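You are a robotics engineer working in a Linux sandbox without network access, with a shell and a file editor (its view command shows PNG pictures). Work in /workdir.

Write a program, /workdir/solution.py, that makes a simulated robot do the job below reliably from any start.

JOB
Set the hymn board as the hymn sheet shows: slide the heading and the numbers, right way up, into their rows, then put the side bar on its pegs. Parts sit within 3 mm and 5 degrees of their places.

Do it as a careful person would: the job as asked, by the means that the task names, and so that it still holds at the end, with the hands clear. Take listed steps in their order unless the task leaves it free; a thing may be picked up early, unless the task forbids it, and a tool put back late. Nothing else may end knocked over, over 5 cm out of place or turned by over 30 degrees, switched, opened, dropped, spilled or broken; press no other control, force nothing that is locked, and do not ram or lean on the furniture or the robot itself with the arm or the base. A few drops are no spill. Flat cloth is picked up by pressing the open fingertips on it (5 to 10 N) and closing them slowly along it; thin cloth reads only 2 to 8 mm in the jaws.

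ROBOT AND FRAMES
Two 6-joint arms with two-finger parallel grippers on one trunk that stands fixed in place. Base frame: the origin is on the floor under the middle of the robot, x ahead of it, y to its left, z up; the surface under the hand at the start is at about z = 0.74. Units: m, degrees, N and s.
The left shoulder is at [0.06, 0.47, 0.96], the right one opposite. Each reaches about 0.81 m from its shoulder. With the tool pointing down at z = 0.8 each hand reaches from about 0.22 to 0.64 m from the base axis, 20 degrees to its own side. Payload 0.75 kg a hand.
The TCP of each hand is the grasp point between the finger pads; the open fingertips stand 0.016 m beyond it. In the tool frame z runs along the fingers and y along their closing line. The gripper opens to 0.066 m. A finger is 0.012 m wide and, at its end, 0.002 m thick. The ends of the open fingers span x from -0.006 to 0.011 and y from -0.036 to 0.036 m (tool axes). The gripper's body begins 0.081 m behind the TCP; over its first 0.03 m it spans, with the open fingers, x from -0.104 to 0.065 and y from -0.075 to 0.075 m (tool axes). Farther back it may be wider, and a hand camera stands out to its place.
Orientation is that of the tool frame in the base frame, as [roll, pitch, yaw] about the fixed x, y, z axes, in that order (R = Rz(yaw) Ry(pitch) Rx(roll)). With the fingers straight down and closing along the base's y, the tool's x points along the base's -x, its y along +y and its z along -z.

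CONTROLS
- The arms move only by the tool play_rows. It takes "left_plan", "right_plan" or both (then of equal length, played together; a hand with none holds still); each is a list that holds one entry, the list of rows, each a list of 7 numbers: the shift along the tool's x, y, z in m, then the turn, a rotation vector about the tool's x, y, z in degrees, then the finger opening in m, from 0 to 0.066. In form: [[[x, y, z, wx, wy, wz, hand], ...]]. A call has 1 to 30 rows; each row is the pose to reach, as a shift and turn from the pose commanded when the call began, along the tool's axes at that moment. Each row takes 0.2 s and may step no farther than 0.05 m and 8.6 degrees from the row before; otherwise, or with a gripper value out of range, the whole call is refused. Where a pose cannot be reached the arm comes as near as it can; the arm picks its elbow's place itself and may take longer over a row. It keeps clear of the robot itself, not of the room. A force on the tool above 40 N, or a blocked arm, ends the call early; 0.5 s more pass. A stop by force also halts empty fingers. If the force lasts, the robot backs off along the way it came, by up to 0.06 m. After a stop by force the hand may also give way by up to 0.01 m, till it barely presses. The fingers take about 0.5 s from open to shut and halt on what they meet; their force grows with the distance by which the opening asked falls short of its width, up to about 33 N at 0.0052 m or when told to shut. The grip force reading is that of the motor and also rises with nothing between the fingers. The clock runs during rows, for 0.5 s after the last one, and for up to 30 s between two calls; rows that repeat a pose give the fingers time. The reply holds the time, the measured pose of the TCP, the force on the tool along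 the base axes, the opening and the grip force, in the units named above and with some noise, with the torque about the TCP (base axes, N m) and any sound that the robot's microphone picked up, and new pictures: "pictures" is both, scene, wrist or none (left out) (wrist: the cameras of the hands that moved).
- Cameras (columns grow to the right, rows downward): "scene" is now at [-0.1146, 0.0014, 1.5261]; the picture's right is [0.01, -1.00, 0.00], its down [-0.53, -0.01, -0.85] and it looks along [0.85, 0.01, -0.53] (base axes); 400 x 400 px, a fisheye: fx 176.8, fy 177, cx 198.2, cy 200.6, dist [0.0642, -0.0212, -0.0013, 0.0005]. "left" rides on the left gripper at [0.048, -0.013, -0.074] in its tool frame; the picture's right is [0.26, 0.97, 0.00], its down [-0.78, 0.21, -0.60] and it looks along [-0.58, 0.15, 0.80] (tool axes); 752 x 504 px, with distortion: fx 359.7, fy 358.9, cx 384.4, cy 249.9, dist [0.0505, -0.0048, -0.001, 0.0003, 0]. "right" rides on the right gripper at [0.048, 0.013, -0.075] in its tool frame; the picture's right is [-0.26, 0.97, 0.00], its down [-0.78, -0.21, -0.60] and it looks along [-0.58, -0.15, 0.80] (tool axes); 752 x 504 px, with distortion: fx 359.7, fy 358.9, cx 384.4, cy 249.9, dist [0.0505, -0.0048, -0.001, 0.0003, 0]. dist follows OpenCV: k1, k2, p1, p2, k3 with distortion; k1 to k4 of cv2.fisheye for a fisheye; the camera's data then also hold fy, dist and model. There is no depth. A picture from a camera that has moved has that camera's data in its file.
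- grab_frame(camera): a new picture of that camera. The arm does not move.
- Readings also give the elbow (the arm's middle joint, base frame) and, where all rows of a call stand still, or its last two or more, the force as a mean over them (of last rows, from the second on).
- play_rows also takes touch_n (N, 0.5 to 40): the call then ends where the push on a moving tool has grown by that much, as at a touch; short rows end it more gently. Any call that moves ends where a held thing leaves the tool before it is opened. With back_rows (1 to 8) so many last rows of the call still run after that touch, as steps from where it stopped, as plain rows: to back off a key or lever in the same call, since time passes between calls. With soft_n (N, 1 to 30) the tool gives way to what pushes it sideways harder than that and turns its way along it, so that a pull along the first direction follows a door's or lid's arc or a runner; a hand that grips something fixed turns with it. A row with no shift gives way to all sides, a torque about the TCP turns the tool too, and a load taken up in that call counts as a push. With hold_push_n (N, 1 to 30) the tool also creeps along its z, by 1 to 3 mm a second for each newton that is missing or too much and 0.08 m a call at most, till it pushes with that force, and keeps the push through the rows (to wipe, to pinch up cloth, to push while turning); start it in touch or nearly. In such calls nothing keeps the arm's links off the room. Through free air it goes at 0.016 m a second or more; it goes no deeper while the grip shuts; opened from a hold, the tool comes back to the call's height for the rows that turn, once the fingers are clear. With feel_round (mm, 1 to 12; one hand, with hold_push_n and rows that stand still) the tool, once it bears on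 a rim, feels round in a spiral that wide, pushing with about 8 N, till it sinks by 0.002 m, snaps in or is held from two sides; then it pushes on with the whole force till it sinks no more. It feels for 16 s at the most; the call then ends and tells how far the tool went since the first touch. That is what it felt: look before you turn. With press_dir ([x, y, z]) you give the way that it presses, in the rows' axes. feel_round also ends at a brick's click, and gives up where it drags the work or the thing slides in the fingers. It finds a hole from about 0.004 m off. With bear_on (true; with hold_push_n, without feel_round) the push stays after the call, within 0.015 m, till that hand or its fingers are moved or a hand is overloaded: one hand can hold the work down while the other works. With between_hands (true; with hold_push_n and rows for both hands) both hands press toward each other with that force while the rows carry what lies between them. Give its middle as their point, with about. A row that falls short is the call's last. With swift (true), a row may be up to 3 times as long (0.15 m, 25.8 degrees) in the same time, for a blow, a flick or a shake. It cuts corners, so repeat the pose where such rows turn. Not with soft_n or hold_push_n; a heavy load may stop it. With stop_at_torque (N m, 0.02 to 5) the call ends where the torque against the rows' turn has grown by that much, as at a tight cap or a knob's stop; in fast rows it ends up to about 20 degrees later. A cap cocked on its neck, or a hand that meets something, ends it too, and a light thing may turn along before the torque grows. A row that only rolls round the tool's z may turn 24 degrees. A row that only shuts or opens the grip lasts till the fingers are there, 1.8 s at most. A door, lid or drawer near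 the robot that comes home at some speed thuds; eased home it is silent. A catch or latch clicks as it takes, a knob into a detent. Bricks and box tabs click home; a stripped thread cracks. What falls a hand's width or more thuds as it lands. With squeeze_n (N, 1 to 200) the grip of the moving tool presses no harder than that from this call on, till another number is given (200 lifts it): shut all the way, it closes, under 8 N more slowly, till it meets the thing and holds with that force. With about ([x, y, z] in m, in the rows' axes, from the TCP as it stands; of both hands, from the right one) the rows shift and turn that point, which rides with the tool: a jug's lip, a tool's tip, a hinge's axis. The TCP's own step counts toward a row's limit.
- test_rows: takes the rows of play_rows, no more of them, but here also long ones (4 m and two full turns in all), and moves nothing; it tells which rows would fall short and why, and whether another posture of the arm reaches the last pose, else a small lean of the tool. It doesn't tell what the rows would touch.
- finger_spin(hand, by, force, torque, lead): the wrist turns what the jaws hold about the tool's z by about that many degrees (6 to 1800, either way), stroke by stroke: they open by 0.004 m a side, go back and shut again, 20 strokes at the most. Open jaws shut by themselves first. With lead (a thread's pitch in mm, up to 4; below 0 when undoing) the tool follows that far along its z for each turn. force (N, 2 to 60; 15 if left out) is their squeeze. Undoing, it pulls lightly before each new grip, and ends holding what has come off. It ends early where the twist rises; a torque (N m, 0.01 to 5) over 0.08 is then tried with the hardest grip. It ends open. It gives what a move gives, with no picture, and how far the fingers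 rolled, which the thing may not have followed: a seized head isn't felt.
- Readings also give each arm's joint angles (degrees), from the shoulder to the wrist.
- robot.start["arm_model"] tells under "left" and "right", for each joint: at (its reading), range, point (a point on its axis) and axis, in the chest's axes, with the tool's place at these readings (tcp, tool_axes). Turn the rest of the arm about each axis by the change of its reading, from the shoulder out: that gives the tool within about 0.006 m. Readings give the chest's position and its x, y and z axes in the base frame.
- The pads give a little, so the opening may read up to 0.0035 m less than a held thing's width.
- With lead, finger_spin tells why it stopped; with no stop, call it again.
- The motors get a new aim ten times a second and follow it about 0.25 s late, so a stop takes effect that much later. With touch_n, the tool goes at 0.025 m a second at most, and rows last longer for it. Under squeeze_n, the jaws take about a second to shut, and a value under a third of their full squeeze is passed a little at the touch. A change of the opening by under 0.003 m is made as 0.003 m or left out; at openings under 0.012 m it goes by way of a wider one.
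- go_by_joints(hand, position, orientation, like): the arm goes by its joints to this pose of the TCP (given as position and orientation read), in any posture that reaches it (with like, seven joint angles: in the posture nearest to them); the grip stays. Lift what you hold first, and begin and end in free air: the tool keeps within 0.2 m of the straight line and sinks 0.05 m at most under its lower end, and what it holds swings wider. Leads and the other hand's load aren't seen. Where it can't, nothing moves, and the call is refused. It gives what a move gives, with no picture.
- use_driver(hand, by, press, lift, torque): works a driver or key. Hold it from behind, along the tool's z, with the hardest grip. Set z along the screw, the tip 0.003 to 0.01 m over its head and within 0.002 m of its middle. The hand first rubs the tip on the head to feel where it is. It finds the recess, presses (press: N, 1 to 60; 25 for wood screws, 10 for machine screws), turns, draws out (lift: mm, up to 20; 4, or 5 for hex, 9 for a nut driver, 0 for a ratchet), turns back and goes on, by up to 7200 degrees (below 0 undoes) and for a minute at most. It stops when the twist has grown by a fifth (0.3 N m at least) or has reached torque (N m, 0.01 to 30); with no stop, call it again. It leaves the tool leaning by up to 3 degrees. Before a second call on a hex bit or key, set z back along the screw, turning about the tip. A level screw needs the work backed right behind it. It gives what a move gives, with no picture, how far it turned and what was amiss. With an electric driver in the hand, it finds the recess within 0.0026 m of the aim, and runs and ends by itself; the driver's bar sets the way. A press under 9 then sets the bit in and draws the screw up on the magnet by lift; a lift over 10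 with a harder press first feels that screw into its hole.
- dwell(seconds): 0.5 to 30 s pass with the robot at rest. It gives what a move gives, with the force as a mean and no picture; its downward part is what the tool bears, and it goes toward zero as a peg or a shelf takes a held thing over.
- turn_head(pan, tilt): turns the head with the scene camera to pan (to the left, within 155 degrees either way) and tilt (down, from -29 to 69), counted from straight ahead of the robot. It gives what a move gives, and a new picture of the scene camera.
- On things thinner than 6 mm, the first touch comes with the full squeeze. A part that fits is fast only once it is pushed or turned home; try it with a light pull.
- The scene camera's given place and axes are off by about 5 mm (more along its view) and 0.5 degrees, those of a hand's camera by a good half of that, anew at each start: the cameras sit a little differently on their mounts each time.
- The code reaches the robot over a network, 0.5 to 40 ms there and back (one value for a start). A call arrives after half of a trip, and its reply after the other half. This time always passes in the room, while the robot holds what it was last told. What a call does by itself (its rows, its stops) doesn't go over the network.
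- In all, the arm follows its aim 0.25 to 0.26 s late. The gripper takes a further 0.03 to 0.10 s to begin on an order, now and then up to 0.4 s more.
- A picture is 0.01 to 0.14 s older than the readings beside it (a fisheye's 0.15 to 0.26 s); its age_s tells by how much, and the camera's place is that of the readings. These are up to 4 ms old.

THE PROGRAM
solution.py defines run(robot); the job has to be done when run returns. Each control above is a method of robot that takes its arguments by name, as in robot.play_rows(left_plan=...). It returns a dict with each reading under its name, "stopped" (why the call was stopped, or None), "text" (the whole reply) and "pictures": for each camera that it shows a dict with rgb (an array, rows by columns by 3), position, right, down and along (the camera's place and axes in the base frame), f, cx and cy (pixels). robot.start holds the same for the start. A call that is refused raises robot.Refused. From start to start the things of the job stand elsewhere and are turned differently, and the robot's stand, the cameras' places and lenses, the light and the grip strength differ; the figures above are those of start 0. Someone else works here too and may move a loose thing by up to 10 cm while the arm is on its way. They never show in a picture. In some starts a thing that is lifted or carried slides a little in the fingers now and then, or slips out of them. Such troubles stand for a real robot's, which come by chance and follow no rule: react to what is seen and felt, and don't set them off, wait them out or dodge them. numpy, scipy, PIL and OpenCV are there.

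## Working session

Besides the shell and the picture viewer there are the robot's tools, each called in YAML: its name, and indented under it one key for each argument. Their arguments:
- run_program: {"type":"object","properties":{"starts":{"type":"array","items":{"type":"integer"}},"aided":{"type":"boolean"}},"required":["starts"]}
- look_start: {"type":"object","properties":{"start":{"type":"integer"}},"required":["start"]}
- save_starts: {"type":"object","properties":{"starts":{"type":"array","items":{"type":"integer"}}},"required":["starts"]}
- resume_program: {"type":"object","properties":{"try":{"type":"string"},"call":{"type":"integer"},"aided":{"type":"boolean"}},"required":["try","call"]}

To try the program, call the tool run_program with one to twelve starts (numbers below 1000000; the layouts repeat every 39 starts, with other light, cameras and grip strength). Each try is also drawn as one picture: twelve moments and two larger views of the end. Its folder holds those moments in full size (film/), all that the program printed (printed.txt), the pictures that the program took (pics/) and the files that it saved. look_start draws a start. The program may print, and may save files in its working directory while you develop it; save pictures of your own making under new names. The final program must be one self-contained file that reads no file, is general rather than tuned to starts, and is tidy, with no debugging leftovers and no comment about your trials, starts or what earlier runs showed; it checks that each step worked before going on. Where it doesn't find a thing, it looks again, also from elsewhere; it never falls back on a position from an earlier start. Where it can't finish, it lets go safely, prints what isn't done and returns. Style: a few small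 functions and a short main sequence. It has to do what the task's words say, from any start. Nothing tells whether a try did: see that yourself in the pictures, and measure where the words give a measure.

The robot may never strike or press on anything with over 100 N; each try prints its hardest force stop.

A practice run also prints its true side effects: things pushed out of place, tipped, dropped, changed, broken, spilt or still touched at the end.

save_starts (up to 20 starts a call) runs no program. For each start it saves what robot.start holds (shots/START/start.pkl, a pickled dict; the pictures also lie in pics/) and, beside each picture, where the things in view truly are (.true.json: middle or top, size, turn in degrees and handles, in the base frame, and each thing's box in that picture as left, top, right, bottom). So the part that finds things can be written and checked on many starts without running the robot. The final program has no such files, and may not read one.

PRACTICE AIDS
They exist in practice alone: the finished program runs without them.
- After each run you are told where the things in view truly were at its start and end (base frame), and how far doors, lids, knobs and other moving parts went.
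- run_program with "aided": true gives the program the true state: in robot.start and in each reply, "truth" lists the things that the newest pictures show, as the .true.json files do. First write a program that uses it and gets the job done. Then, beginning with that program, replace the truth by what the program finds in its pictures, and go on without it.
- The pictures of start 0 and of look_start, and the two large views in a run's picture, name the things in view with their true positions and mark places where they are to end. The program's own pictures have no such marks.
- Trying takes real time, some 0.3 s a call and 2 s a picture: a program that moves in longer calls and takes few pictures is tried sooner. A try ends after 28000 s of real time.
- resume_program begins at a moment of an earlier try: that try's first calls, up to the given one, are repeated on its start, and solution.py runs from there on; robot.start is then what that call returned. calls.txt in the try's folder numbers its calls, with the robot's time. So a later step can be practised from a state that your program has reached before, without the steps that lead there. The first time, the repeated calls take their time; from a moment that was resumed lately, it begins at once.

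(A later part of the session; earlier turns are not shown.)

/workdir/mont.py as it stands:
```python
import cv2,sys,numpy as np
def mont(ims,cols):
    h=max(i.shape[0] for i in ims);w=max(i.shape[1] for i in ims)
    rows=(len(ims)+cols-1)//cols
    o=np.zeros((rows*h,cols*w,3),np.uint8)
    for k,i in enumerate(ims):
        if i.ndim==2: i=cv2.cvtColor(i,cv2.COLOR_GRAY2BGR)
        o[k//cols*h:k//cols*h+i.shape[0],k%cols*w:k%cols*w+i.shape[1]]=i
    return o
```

View /workdir/v/a.png

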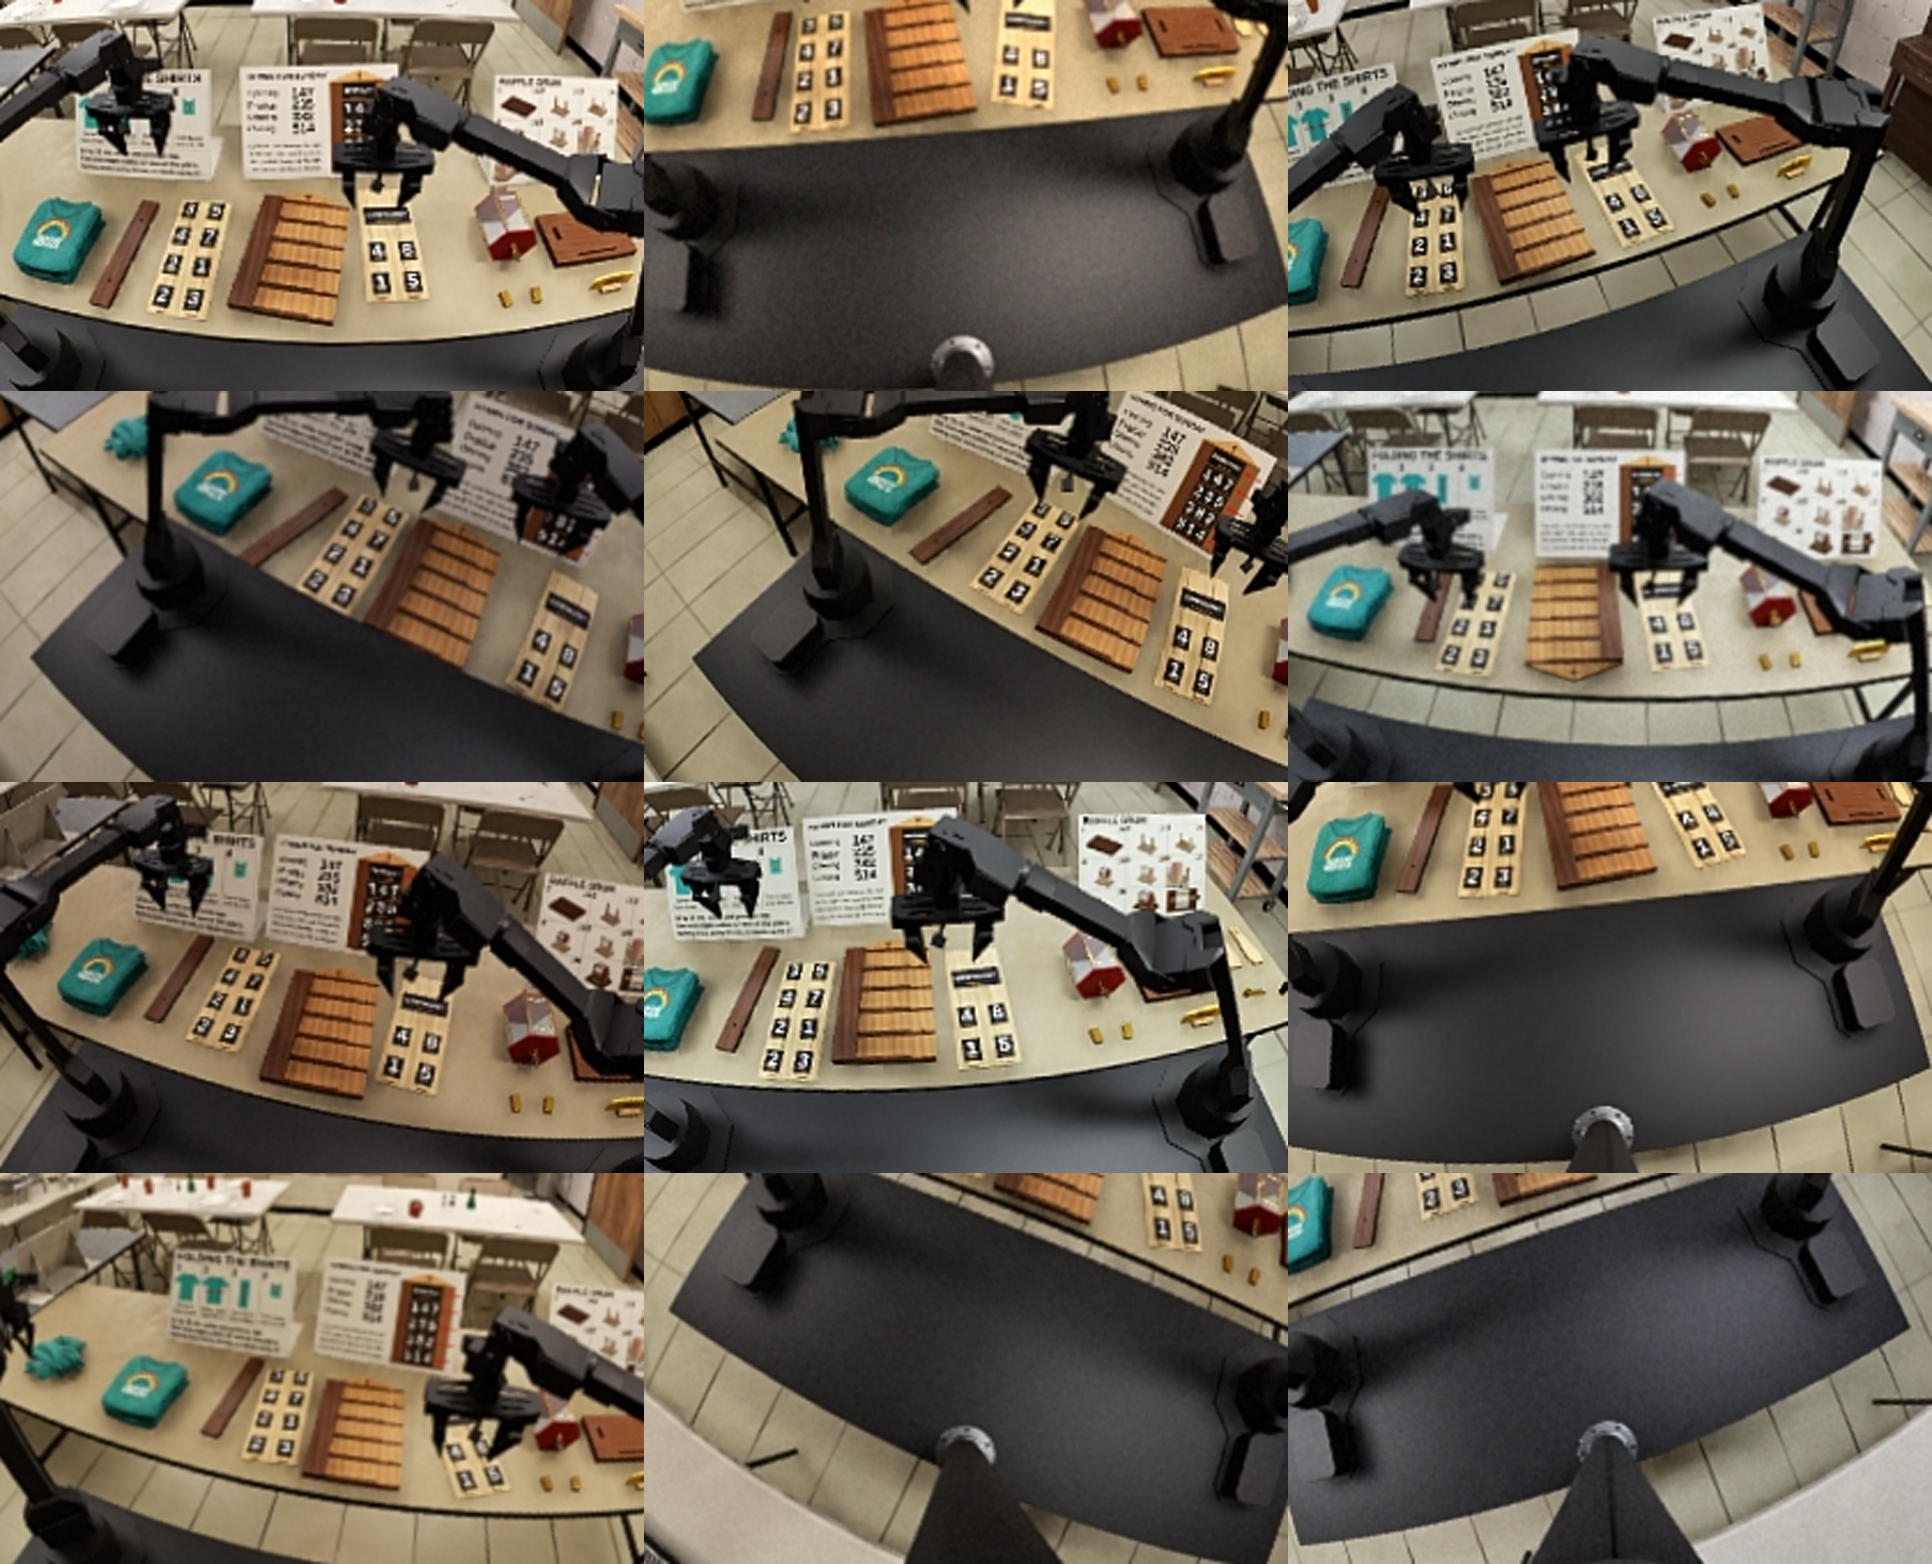

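View /workdir/v/b.png

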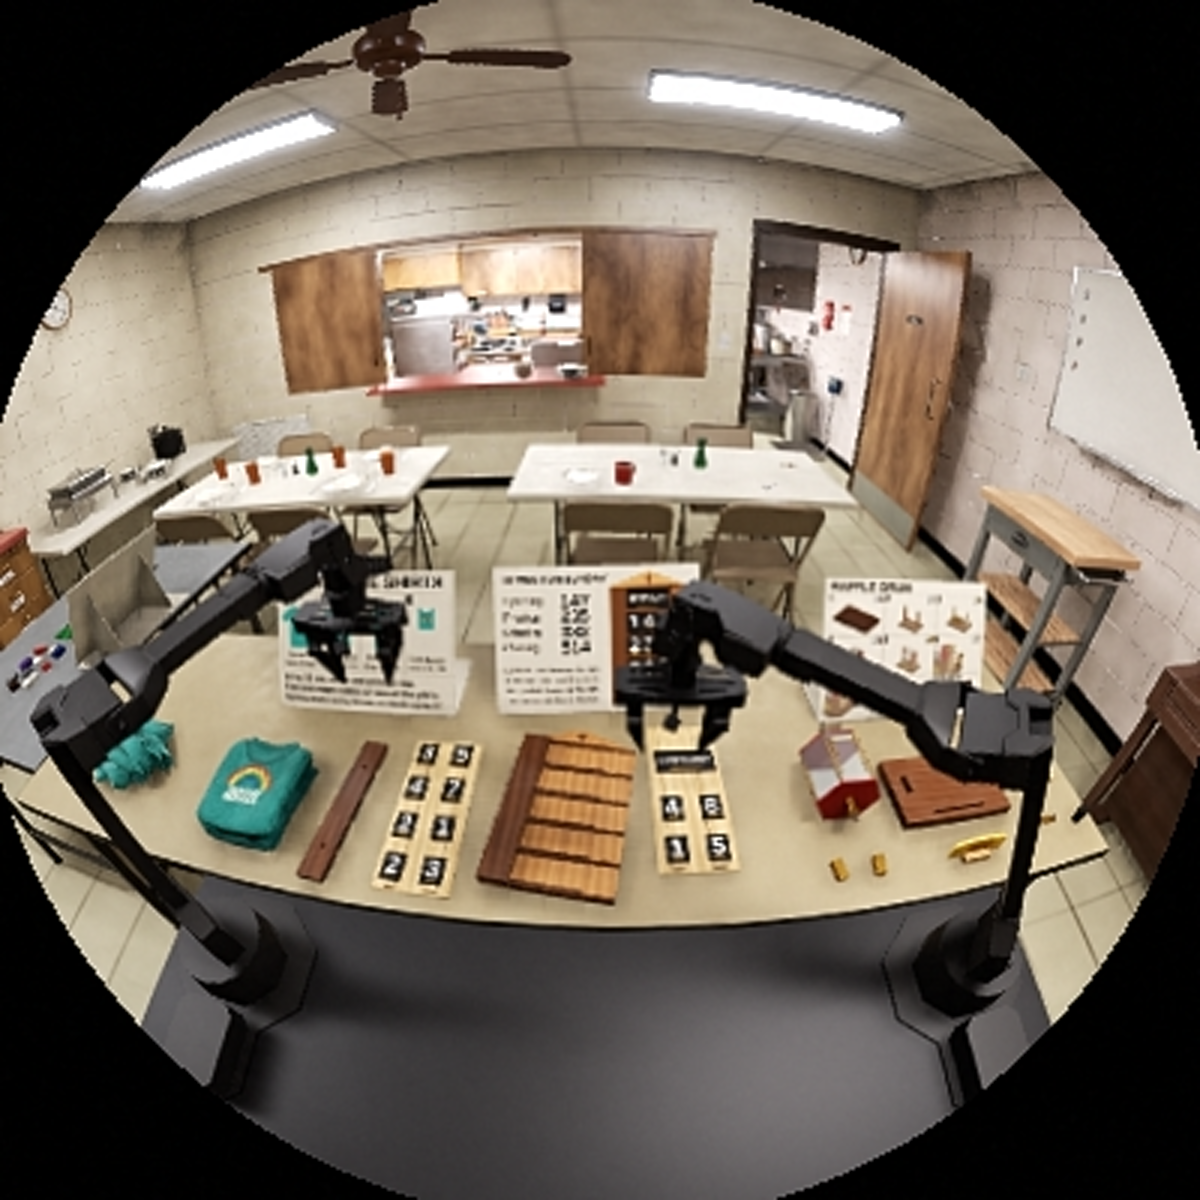

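```bash
cd /workdir; python3 -c "
import json,pickle
for s in range(40):
    T={}
    for c in ['scene','left','right']:
        for t in json.load(open(f'shots/{s}/pics/000_{c}.true.json'))['things']:
            T[(t['name'],tuple(t['centre']))]=t
    st=pickle.load(open(f'shots/{s}/start.pkl','rb'))
    o=f'{s:2d} '
    for n in ['hymn board','side bar','heading card','card rest']:
        for t in T.values():
            if t['name']==n: o+=f\"{n[:4]} {t['centre']} {t['yaw']:.0f} | \"
    nc=[t for t in T.values() if t['name']=='number card']
    xs=[t['centre'][0] for t in nc];ys=[t['centre'][1] for t in nc]
    o+=f'n={len(nc)} x {min(xs)}-{max(xs)} y {min(ys)} {max(ys)} yaw {min(t[\"yaw\"] for t in nc)} {max(t[\"yaw\"] for t in nc)} '+str(set(t['name'] for t in T.values())-{'hymn board','side bar','heading card','card rest','number card'})
    print(o)
for s in range(40):
    st=pickle.load(open(f'shots/{s}/start.pkl','rb'))
    print(s,st['left_position'],st['left_orientation'],st['right_position'],st['right_orientation'],st['head pan, tilt'],st['chest position'],st['arm_model']['left']['point'][1],st['pictures']['scene']['position'])
"
```

```text
 0 hymn [0.448, 0.061, 0.754] -98 | side [0.406, 0.461, 0.747] 85 | head [0.541, -0.154, 0.754] -88 | card [0.476, -0.155, 0.746] -89 | n=12 x 0.295-0.541 y -0.191 0.333 yaw -92.0 -87.0 set()
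 1 hymn [0.431, 0.046, 0.754] -84 | side [0.438, 0.387, 0.747] -91 | head [0.49, -0.228, 0.754] -102 | card [0.412, 0.264, 0.746] -87 | n=12 x 0.288-0.537 y -0.236 0.305 yaw -106.0 -84.0 set()
 2 hymn [0.524, -0.062, 0.754] -86 | side [0.564, 0.336, 0.747] -105 | head [0.579, -0.3, 0.754] -86 | card [0.521, 0.163, 0.746] -95 | n=12 x 0.389-0.646 y -0.343 0.206 yaw -97.0 -86.0 set()
 3 hymn [0.391, 0.027, 0.754] -89 | side [0.362, 0.383, 0.747] 75 | head [0.45, -0.27, 0.754] -96 | card [0.374, 0.229, 0.746] -91 | n=12 x 0.251-0.498 y -0.29 0.264 yaw -99.0 -88.0 set()
 4 hymn [0.434, 0.039, 0.754] -87 | side [0.408, 0.419, 0.747] -101 | head [0.499, -0.176, 0.754] -84 | card [0.433, -0.182, 0.746] -85 | n=12 x 0.305-0.551 y -0.226 0.278 yaw -92.0 -84.0 set()
 5 hymn [0.529, 0.098, 0.754] 95 | side [0.575, 0.463, 0.747] -84 | head [0.617, -0.123, 0.754] -83 | card [0.511, 0.333, 0.746] -89 | n=12 x 0.387-0.634 y -0.177 0.369 yaw -91.0 -82.0 set()
 6 hymn [0.436, 0.141, 0.754] -88 | side [0.482, 0.542, 0.747] -90 | head [0.53, -0.08, 0.754] -96 | card [0.467, 0.377, 0.746] -90 | n=12 x 0.338-0.59 y -0.101 0.412 yaw -99.0 -87.0 set()
 7 hymn [0.457, 0.115, 0.754] -90 | side [0.459, 0.458, 0.747] -98 | head [0.485, -0.097, 0.754] -88 | card [0.403, 0.318, 0.746] -91 | n=12 x 0.28-0.527 y -0.136 0.353 yaw -93.0 -87.0 set()
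 8 hymn [0.449, -0.048, 0.754] -84 | side [0.449, 0.351, 0.747] -101 | head [0.517, -0.282, 0.754] -77 | card [0.43, 0.178, 0.746] -94 | n=12 x 0.305-0.555 y -0.353 0.221 yaw -97.0 -77.0 set()
 9 hymn [0.583, 0.061, 0.754] -90 | side [0.621, 0.403, 0.747] -95 | head [0.635, -0.18, 0.754] -74 | n=12 x 0.444-0.716 y -0.261 0.312 yaw -87.0 -73.0 {'folded teal t-shirt'}
10 hymn [0.469, 0.05, 0.754] -89 | side [0.481, 0.455, 0.747] 87 | head [0.543, -0.19, 0.754] -71 | card [0.465, 0.248, 0.746] -91 | n=12 x 0.341-0.588 y -0.281 0.283 yaw -93.0 -70.0 set()
11 hymn [0.483, -0.06, 0.754] -92 | side [0.483, 0.337, 0.747] -104 | head [0.601, -0.315, 0.754] -101 | card [0.505, 0.161, 0.746] -90 | n=12 x 0.382-0.628 y -0.326 0.195 yaw -104.0 -87.0 set()
12 hymn [0.456, -0.028, 0.754] -92 | side [0.402, 0.37, 0.747] 78 | head [0.53, -0.285, 0.754] -79 | card [0.465, -0.296, 0.746] -80 | n=12 x 0.282-0.533 y -0.351 0.258 yaw -98.0 -78.0 set()
13 hymn [0.55, -0.044, 0.754] -86 | side [0.523, 0.367, 0.747] -86 | head [0.634, -0.288, 0.754] -88 | card [0.564, 0.219, 0.746] -101 | n=12 x 0.437-0.692 y -0.326 0.276 yaw -103.0 -87.0 set()
14 hymn [0.5, 0.154, 0.754] -83 | side [0.508, 0.554, 0.747] 93 | head [0.605, -0.099, 0.754] -89 | card [0.479, 0.375, 0.746] -90 | n=12 x 0.356-0.602 y -0.133 0.409 yaw -92.0 -87.0 set()
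15 hymn [0.451, -0.05, 0.754] -87 | side [0.432, 0.355, 0.747] 83 | head [0.47, -0.277, 0.754] -87 | card [0.405, -0.279, 0.746] -88 | n=12 x 0.281-0.585 y -0.317 0.215 yaw -93.0 -86.0 set()
16 hymn [0.558, 0.122, 0.754] -89 | side [0.579, 0.494, 0.747] -93 | head [0.609, -0.148, 0.754] -103 | card [0.545, -0.132, 0.746] -104 | n=12 x 0.416-0.663 y -0.155 0.368 yaw -106.0 -87.0 set()
17 hymn [0.432, 0.058, 0.754] 86 | side [0.405, 0.483, 0.747] -88 | head [0.512, -0.191, 0.754] -99 | card [0.444, 0.313, 0.746] -88 | n=12 x 0.319-0.568 y -0.205 0.351 yaw -102.0 -85.0 set()
18 hymn [0.431, 0.067, 0.754] -89 | side [0.418, 0.448, 0.747] -93 | head [0.52, -0.168, 0.754] -82 | card [0.454, -0.176, 0.746] -83 | n=12 x 0.315-0.563 y -0.224 0.322 yaw -94.0 -82.0 set()
19 hymn [0.438, 0.112, 0.754] -95 | side [0.427, 0.512, 0.747] 91 | head [0.573, -0.103, 0.754] -89 | card [0.416, 0.332, 0.746] -87 | n=12 x 0.291-0.541 y -0.137 0.373 yaw -92.0 -84.0 set()
20 hymn [0.535, 0.046, 0.754] -85 | side [0.569, 0.434, 0.747] -77 | head [0.617, -0.209, 0.754] -93 | card [0.533, 0.278, 0.746] -91 | n=12 x 0.409-0.657 y -0.235 0.316 yaw -97.0 -89.0 set()
21 hymn [0.479, 0.058, 0.754] -85 | side [0.482, 0.459, 0.747] 86 | head [0.532, -0.213, 0.754] -88 | card [0.466, -0.213, 0.746] -89 | n=12 x 0.343-0.617 y -0.249 0.335 yaw -100.0 -88.0 set()
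22 hymn [0.453, -0.024, 0.754] -89 | side [0.427, 0.39, 0.747] -111 | head [0.494, -0.251, 0.754] -95 | card [0.429, -0.244, 0.746] -96 | n=12 x 0.277-0.524 y -0.274 0.235 yaw -98.0 -88.0 set()
23 hymn [0.5, 0.007, 0.754] -89 | side [0.504, 0.39, 0.747] -94 | head [0.576, -0.252, 0.754] -80 | card [0.471, 0.224, 0.746] -84 | n=12 x 0.345-0.596 y -0.314 0.271 yaw -86.0 -80.0 set()
24 hymn [0.372, 0.061, 0.754] -87 | side [0.378, 0.421, 0.747] 90 | head [0.446, -0.216, 0.754] -104 | card [0.402, 0.262, 0.746] -89 | n=12 x 0.255-0.526 y -0.221 0.298 yaw -107.0 -86.0 set()
25 hymn [0.434, 0.007, 0.754] -84 | side [0.472, 0.402, 0.747] 105 | head [0.498, -0.249, 0.754] -87 | card [0.433, -0.252, 0.746] -88 | n=12 x 0.297-0.544 y -0.291 0.273 yaw -93.0 -86.0 set()
26 hymn [0.527, 0.018, 0.754] -90 | side [0.548, 0.391, 0.747] -104 | head [0.603, -0.261, 0.754] -101 | card [0.561, 0.225, 0.746] -88 | n=12 x 0.411-0.685 y -0.272 0.264 yaw -104.0 -85.0 set()
27 hymn [0.529, 0.108, 0.754] -84 | side [0.534, 0.457, 0.747] -84 | head [0.618, -0.169, 0.754] -108 | card [0.512, 0.333, 0.746] -90 | n=12 x 0.389-0.635 y -0.167 0.368 yaw -111.0 -88.0 set()
28 hymn [0.526, 0.043, 0.754] -90 | side [0.537, 0.393, 0.747] -102 | head [0.579, -0.218, 0.754] -100 | card [0.515, -0.205, 0.746] -101 | n=12 x 0.387-0.663 y -0.231 0.282 yaw -103.0 -84.0 set()
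29 hymn [0.454, 0.12, 0.754] -87 | side [0.404, 0.509, 0.747] -73 | head [0.506, -0.149, 0.754] -97 | card [0.409, 0.336, 0.746] -88 | n=12 x 0.285-0.533 y -0.167 0.375 yaw -100.0 -85.0 set()
30 hymn [0.55, 0.117, 0.754] -89 | side [0.542, 0.452, 0.747] -90 | head [0.641, -0.151, 0.754] -106 | card [0.509, 0.325, 0.746] -87 | n=12 x 0.384-0.633 y -0.153 0.365 yaw -109.0 -85.0 set()
31 hymn [0.494, -0.023, 0.754] -91 | side [0.45, 0.33, 0.747] -101 | head [0.582, -0.275, 0.754] -85 | card [0.516, -0.28, 0.746] -86 | n=12 x 0.344-0.593 y -0.324 0.217 yaw -95.0 -84.0 set()
32 hymn [0.526, 0.095, 0.754] -86 | side [0.576, 0.475, 0.747] -104 | head [0.604, -0.15, 0.754] -97 | card [0.557, 0.313, 0.746] -94 | n=12 x 0.413-0.682 y -0.169 0.356 yaw -100.0 -92.0 set()
33 hymn [0.501, 0.07, 0.754] -89 | side [0.45, 0.439, 0.747] -108 | head [0.544, -0.13, 0.754] -85 | card [0.478, -0.135, 0.746] -86 | n=12 x 0.353-0.632 y -0.178 0.316 yaw -90.0 -84.0 set()
34 hymn [0.477, 0.022, 0.754] -86 | side [0.527, 0.392, 0.747] -84 | head [0.575, -0.229, 0.754] -76 | card [0.463, 0.235, 0.746] -89 | n=12 x 0.34-0.587 y -0.305 0.271 yaw -91.0 -75.0 set()
35 hymn [0.417, 0.151, 0.754] -90 | side [0.409, 0.506, 0.747] -85 | head [0.503, -0.06, 0.754] -94 | card [0.465, 0.364, 0.746] -83 | n=12 x 0.313-0.591 y -0.085 0.412 yaw -97.0 -81.0 set()
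36 hymn [0.447, -0.012, 0.754] -91 | side [0.449, 0.38, 0.747] -103 | head [0.527, -0.259, 0.754] -102 | card [0.473, 0.217, 0.746] -90 | n=12 x 0.336-0.596 y -0.268 0.252 yaw -106.0 -88.0 set()
37 hymn [0.474, 0.063, 0.754] -92 | side [0.455, 0.441, 0.747] -107 | head [0.558, -0.21, 0.754] -95 | card [0.502, 0.279, 0.746] -86 | n=12 x 0.367-0.627 y -0.232 0.322 yaw -98.0 -83.0 set()
38 hymn [0.549, -0.004, 0.754] -92 | side [0.57, 0.398, 0.747] 75 | head [0.575, -0.205, 0.754] -88 | card [0.534, 0.242, 0.746] -88 | n=12 x 0.386-0.658 y -0.243 0.28 yaw -91.0 -86.0 set()
39 hymn [0.448, 0.061, 0.754] -98 | side [0.406, 0.46, 0.747] 85 | head [0.541, -0.155, 0.754] -88 | card [0.418, 0.299, 0.746] -90 | n=12 x 0.295-0.541 y -0.191 0.333 yaw -92.0 -87.0 set()
0 [0.3965, 0.3189, 1.0801] [179.5, -0.8, 179.9] [0.3411, -0.0889, 1.0306] [-179.2, -0.6, -179.7] [0.8, 32.3] [-0.0001, 0.0001, 0.9601] [0.06, 0.47, 0.0] [-1.1460e-01  1.4000e-03  1.5261e+00]
1 [0.3174, 0.1556, 1.0695] [179.4, -0.4, 179.9] [0.2745, -0.0883, 1.0548] [-179.2, -0.4, -179.9] [-5.4, 58.6] [-0.0001, -0.0, 0.96] [0.06, 0.47, 0.0] [-0.1371 -0.0065  1.4883]
2 [0.343, 0.0801, 1.0247] [179.2, -0.6, 179.7] [0.3111, -0.1672, 1.066] [-179.4, -0.6, -179.8] [-20.2, 35.0] [-0.0, -0.0001, 0.96] [0.06, 0.47, 0.0] [-0.1216 -0.0313  1.5218]
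3 [0.3273, 0.1318, 1.011] [179.2, -0.6, 179.8] [0.3399, -0.0903, 1.0304] [-179.2, -0.7, -179.7] [30.4, 45.8] [-0.0002, -0.0001, 0.9599] [0.06, 0.47, 0.0] [-0.1353  0.0421  1.5053]
4 [0.3125, 0.1644, 1.0513] [179.4, -0.7, 179.8] [0.3894, -0.1468, 0.9776] [-179.3, -0.7, -179.8] [34.3, 44.2] [-0.0, -0.0, 0.9599] [0.06, 0.47, 0.0] [-0.1372  0.0476  1.5077]
5 [0.3621, 0.2981, 0.9852] [179.4, -0.7, 179.8] [0.3468, -0.0618, 1.0205] [-179.4, -0.6, -179.7] [2.1, 31.6] [0.0002, -0.0, 0.9598] [0.06, 0.47, 0.0] [-0.1142  0.0034  1.5274]
6 [0.3902, 0.419, 1.0721] [179.9, -0.7, 180.0] [0.288, -0.0184, 1.0689] [-179.1, -0.5, -179.8] [13.5, 33.0] [0.0, -0.0001, 0.96] [0.06, 0.47, 0.0] [-0.1175  0.0216  1.525 ]
7 [0.4291, 0.3711, 1.0486] [179.6, -0.9, 179.9] [0.287, -0.0287, 1.0718] [-179.2, -0.6, -179.8] [-4.9, 37.4] [0.0001, -0.0, 0.96] [0.06, 0.47, 0.0] [-0.1178 -0.0077  1.518 ]
8 [0.3324, 0.1155, 0.9842] [179.3, -0.7, 179.8] [0.321, -0.1459, 1.0012] [-179.2, -0.5, -179.8] [-7.0, 59.9] [-0.0, -0.0, 0.9599] [0.06, 0.47, 0.0] [-0.1389 -0.0083  1.4866]
9 [0.3005, 0.7431, 1.0686] [-179.0, -1.3, -179.7] [0.2672, -0.1092, 1.0738] [-179.3, -0.4, -179.8] [11.0, 26.2] [0.0, 0.0001, 0.9601] [0.06, 0.47, 0.0] [-0.1138  0.0181  1.5361]
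10 [0.3665, 0.1989, 1.0434] [179.4, -0.7, 179.8] [0.2746, -0.0873, 1.0514] [-179.1, -0.5, -179.9] [24.9, 68.8] [0.0, -0.0002, 0.96] [0.06, 0.47, 0.0] [-0.1551  0.0242  1.4768]
11 [0.3239, 0.1388, 1.0333] [179.3, -0.7, 179.8] [0.3624, -0.2064, 1.0545] [-179.4, -0.7, -179.8] [-20.4, 68.8] [0.0, 0.0, 0.96] [0.06, 0.47, 0.0] [-0.1534 -0.0199  1.4769]
12 [0.2695, 0.1046, 1.0678] [179.2, -0.4, 179.8] [0.445, -0.2578, 0.9742] [-179.7, -0.9, -179.8] [7.0, 56.3] [0.0001, -0.0001, 0.9599] [0.06, 0.47, 0.0] [-0.1349  0.0089  1.491 ]
13 [0.3393, 0.0976, 1.0366] [179.2, -0.5, 179.8] [0.263, -0.1189, 1.066] [-179.2, -0.5, -179.8] [-5.0, 27.4] [-0.0, 0.0, 0.9598] [0.06, 0.47, 0.0] [-0.1128 -0.0082  1.5343]
14 [0.3314, 0.3215, 1.0169] [179.5, -0.7, -180.0] [0.2854, -0.0432, 1.0664] [-179.1, -0.5, -179.8] [18.6, 58.8] [-0.0, -0.0001, 0.9601] [0.06, 0.47, 0.0] [-0.1408  0.0223  1.488 ]
15 [0.3289, 0.1281, 1.0008] [179.2, -0.6, 179.7] [0.322, -0.1424, 0.9919] [-179.4, -0.5, -179.8] [21.9, 49.6] [0.0001, -0.0002, 0.96] [0.06, 0.47, 0.0] [-0.1331  0.0297  1.4999]
16 [0.3528, 0.2231, 1.0152] [179.4, -0.6, 179.8] [0.3488, -0.0453, 0.9826] [-179.2, -0.5, -179.6] [-7.6, 68.8] [-0.0001, 0.0, 0.96] [0.06, 0.47, 0.0] [-0.1503 -0.0075  1.4769]
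17 [0.3088, 0.1728, 1.0674] [179.2, -0.6, 179.9] [0.2818, -0.0605, 1.0721] [-179.1, -0.5, -179.8] [30.6, 42.2] [0.0001, -0.0001, 0.9598] [0.06, 0.47, 0.0] [-0.1329  0.0438  1.5106]
18 [0.3652, 0.2028, 0.9924] [179.3, -0.6, 179.9] [0.3402, -0.09, 0.9771] [-179.2, -0.5, -179.7] [-5.9, 49.5] [-0.0, -0.0, 0.96] [0.06, 0.47, 0.0] [-0.1277 -0.0082  1.5002]
19 [0.3906, 0.2843, 1.0288] [179.7, -0.8, 179.9] [0.2881, -0.0076, 1.0437] [-179.2, -0.4, -179.8] [30.4, 56.9] [-0.0001, -0.0, 0.9601] [0.06, 0.47, 0.0] [-0.1449  0.0364  1.4903]
20 [0.3727, 0.1871, 1.0095] [179.4, -0.7, 179.8] [0.3378, -0.0976, 1.024] [-179.3, -0.6, -179.8] [17.0, 58.6] [-0.0003, 0.0002, 0.9601] [0.06, 0.47, 0.0] [-0.14    0.0205  1.4881]
21 [0.3223, 0.1451, 1.0498] [179.3, -0.5, 179.8] [0.3352, -0.1077, 1.032] [-179.1, -0.6, -179.9] [-15.6, 66.8] [-0.0001, -0.0, 0.96] [0.06, 0.47, 0.0] [-0.1494 -0.0161  1.4788]
22 [0.315, 0.161, 1.0708] [179.3, -0.5, 179.8] [0.3212, -0.1454, 1.0478] [-179.3, -0.6, -179.7] [4.1, 38.9] [-0.0001, 0.0, 0.9601] [0.06, 0.47, 0.0] [-0.1187  0.0064  1.5157]
23 [0.3232, 0.1419, 1.0106] [179.2, -0.6, 179.8] [0.3113, -0.1667, 1.0615] [-179.4, -0.6, -179.8] [28.4, 64.0] [0.0001, -0.0001, 0.9599] [0.06, 0.47, 0.0] [-0.1511  0.0303  1.4819]
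24 [0.3658, 0.2678, 1.0191] [179.6, -0.7, 179.9] [0.2776, -0.0774, 1.0746] [-179.1, -0.5, -179.8] [-5.6, 61.8] [0.0, -0.0002, 0.9599] [0.06, 0.47, 0.0] [-0.1409 -0.0065  1.484 ]
25 [0.3232, 0.1408, 1.0405] [179.4, -0.7, 179.8] [0.3222, -0.1429, 1.0022] [-179.2, -0.6, -179.8] [17.4, 66.8] [-0.0001, -0.0001, 0.96] [0.06, 0.47, 0.0] [-0.1498  0.0179  1.4789]
26 [0.3598, 0.2114, 0.9938] [179.3, -0.6, 179.8] [0.2608, -0.1244, 1.0708] [-179.2, -0.5, -179.8] [-9.4, 30.9] [0.0, -0.0002, 0.96] [0.06, 0.47, 0.0] [-0.1152 -0.0152  1.5283]
27 [0.4543, 0.3627, 0.9882] [179.8, -0.9, 179.9] [0.3469, -0.062, 1.0202] [-179.1, -0.7, -179.8] [15.9, 40.6] [-0.0001, 0.0001, 0.96] [0.06, 0.47, 0.0] [-0.123   0.0239  1.5131]
28 [0.3058, 0.1778, 1.0776] [179.3, -0.5, 179.9] [0.3265, -0.1328, 1.0057] [-179.2, -0.4, -179.9] [-3.1, 42.6] [-0.0, -0.0001, 0.96] [0.06, 0.47, 0.0] [-0.1214 -0.0046  1.5101]
29 [0.3497, 0.2752, 1.0711] [179.6, -0.8, 179.9] [0.2826, -0.0555, 1.0528] [-179.3, -0.4, -179.7] [7.2, 68.8] [0.0, -0.0001, 0.96] [0.06, 0.47, 0.0] [-0.1503  0.0071  1.4769]
30 [0.42, 0.283, 0.9863] [179.5, -0.9, 179.9] [0.2833, -0.0534, 1.0671] [-179.2, -0.4, -179.7] [29.6, 33.0] [0.0001, -0.0001, 0.96] [0.06, 0.47, 0.0] [-0.127   0.0455  1.525 ]
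31 [0.33, 0.1239, 1.039] [179.3, -0.7, 179.7] [0.3757, -0.1804, 1.0041] [-179.4, -0.6, -179.8] [0.2, 35.2] [-0.0001, -0.0, 0.96] [0.06, 0.47, 0.0] [-1.1620e-01  3.0000e-04  1.5215e+00]
32 [0.4321, 0.3367, 1.0621] [179.7, -0.9, 179.8] [0.285, -0.0403, 1.0523] [-179.1, -0.5, -179.8] [11.3, 55.9] [-0.0001, 0.0001, 0.96] [0.06, 0.47, 0.0] [-0.1352  0.0143  1.4916]
33 [0.4436, 0.3472, 1.0406] [179.6, -0.8, 179.9] [0.3436, -0.0751, 0.9982] [-179.1, -0.6, -179.7] [-2.1, 68.8] [-0.0, 0.0002, 0.9601] [0.06, 0.47, 0.0] [-0.1498 -0.0021  1.4769]
34 [0.3587, 0.2131, 0.9775] [179.4, -0.6, 179.9] [0.3247, -0.137, 0.9921] [-179.2, -0.6, -179.8] [5.8, 53.4] [-0.0, -0.0001, 0.9599] [0.06, 0.47, 0.0] [-0.1315  0.0077  1.4948]
35 [0.3782, 0.4353, 0.9979] [180.0, -0.8, -180.0] [0.2867, -0.0279, 1.0589] [-179.2, -0.5, -179.8] [32.9, 64.7] [0.0, -0.0001, 0.96] [0.06, 0.47, 0.0] [-0.1544  0.0339  1.4811]
36 [0.3276, 0.1311, 1.0542] [179.3, -0.6, 179.7] [0.2744, -0.0887, 1.0647] [-179.1, -0.4, -179.7] [-18.9, 68.8] [0.0, 0.0001, 0.9601] [0.06, 0.47, 0.0] [-0.1529 -0.0185  1.4769]
37 [0.3149, 0.1597, 1.0555] [179.3, -0.5, 179.8] [0.2825, -0.0581, 1.0663] [-179.2, -0.4, -179.8] [0.4, 53.9] [-0.0001, 0.0, 0.9598] [0.06, 0.47, 0.0] [-1.3170e-01  5.0000e-04  1.4941e+00]
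38 [0.3577, 0.2146, 0.9802] [179.4, -0.7, 179.8] [0.3208, -0.1464, 1.026] [-179.2, -0.6, -179.8] [0.1, 53.4] [0.0, 0.0001, 0.9599] [0.06, 0.47, 0.0] [-1.3110e-01  2.0000e-04  1.4948e+00]
39 [0.4058, 0.2827, 0.9916] [179.5, -0.7, 179.9] [0.2797, -0.0674, 1.0596] [-179.2, -0.4, -179.8] [-2.7, 45.3] [0.0002, -0.0001, 0.9598] [0.06, 0.47, 0.0] [-0.1234 -0.0038  1.5062]
```

look_start:
  start: 5

```text
time: 0.0
left_position: [0.3621, 0.2981, 0.9852]
left_orientation: [179.4, -0.7, 179.8]
left_contact_force: [0.1, -0.2, 1.0]
left_moment: [-0.03, -0.02, 0.01]
left_grip_width: 0.066
left_grasp_force: 0.0
left_joint angles: [29.7, 0.1, 0.0, 104.3, -0.1, 76.5, 29.5]
left_elbow: [0.112, 0.44, 1.26]
right_position: [0.3468, -0.0618, 1.0205]
right_orientation: [-179.4, -0.6, -179.7]
right_contact_force: [0.0, 0.9, 0.3]
right_moment: [-0.05, 0.02, 0.04]
right_grip_width: 0.066
right_grasp_force: 0.2
right_joint angles: [54.8, 30.6, 0.0, 53.3, 0.2, 97.1, 54.5]
right_elbow: [0.1768, -0.303, 1.188]
chest position: [0.0002, -0.0, 0.9598]
chest axes: [[1.0, 0.0, 0.0], [0.0, 1.0, 0.0], [0.0, 0.0, 1.0]]
head pan, tilt: [2.1, 31.6]
pictures: runs/003_start5/pics/000_scene.png, runs/003_start5/pics/000_right.png, runs/003_start5/pics/000_left.png
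```

View /workdir/runs/003_start5/pics/000_right.png

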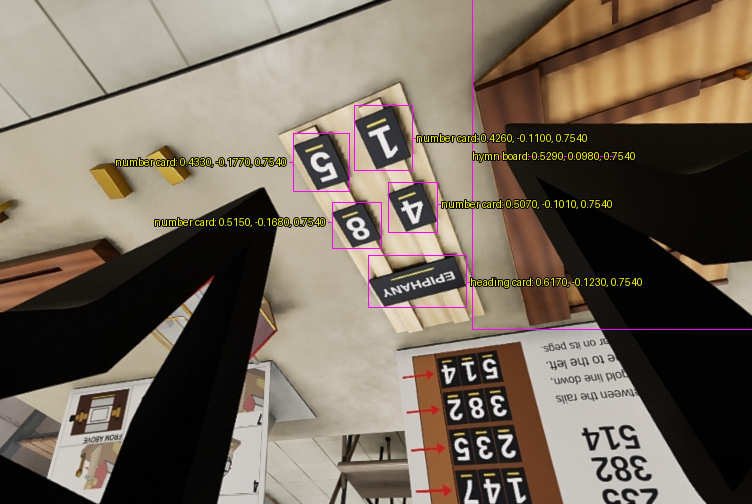

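View /workdir/runs/003_start5/pics/000_left.png

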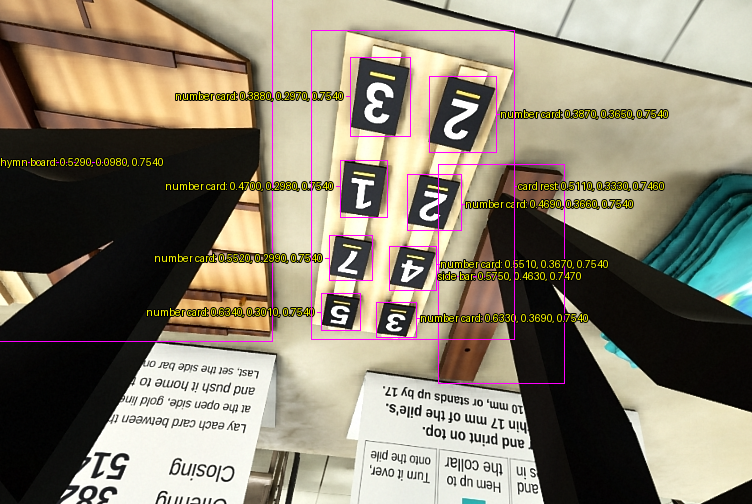

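```bash
cd /workdir; python3 -c "
import cv2
from mont import mont
ims=[cv2.rotate(cv2.imread(f'shots/{s}/pics/000_{c}.png'),cv2.ROTATE_180) for s in [1,2,3] for c in ['left','right']]
cv2.imwrite('v/a.png',mont(ims,2))
ims=[cv2.rotate(cv2.imread(f'shots/{s}/pics/000_{c}.png'),cv2.ROTATE_180) for s in [8,15,17] for c in ['left','right']]
cv2.imwrite('v/b.png',mont(ims,2))
"
```

```text
(no output)
```

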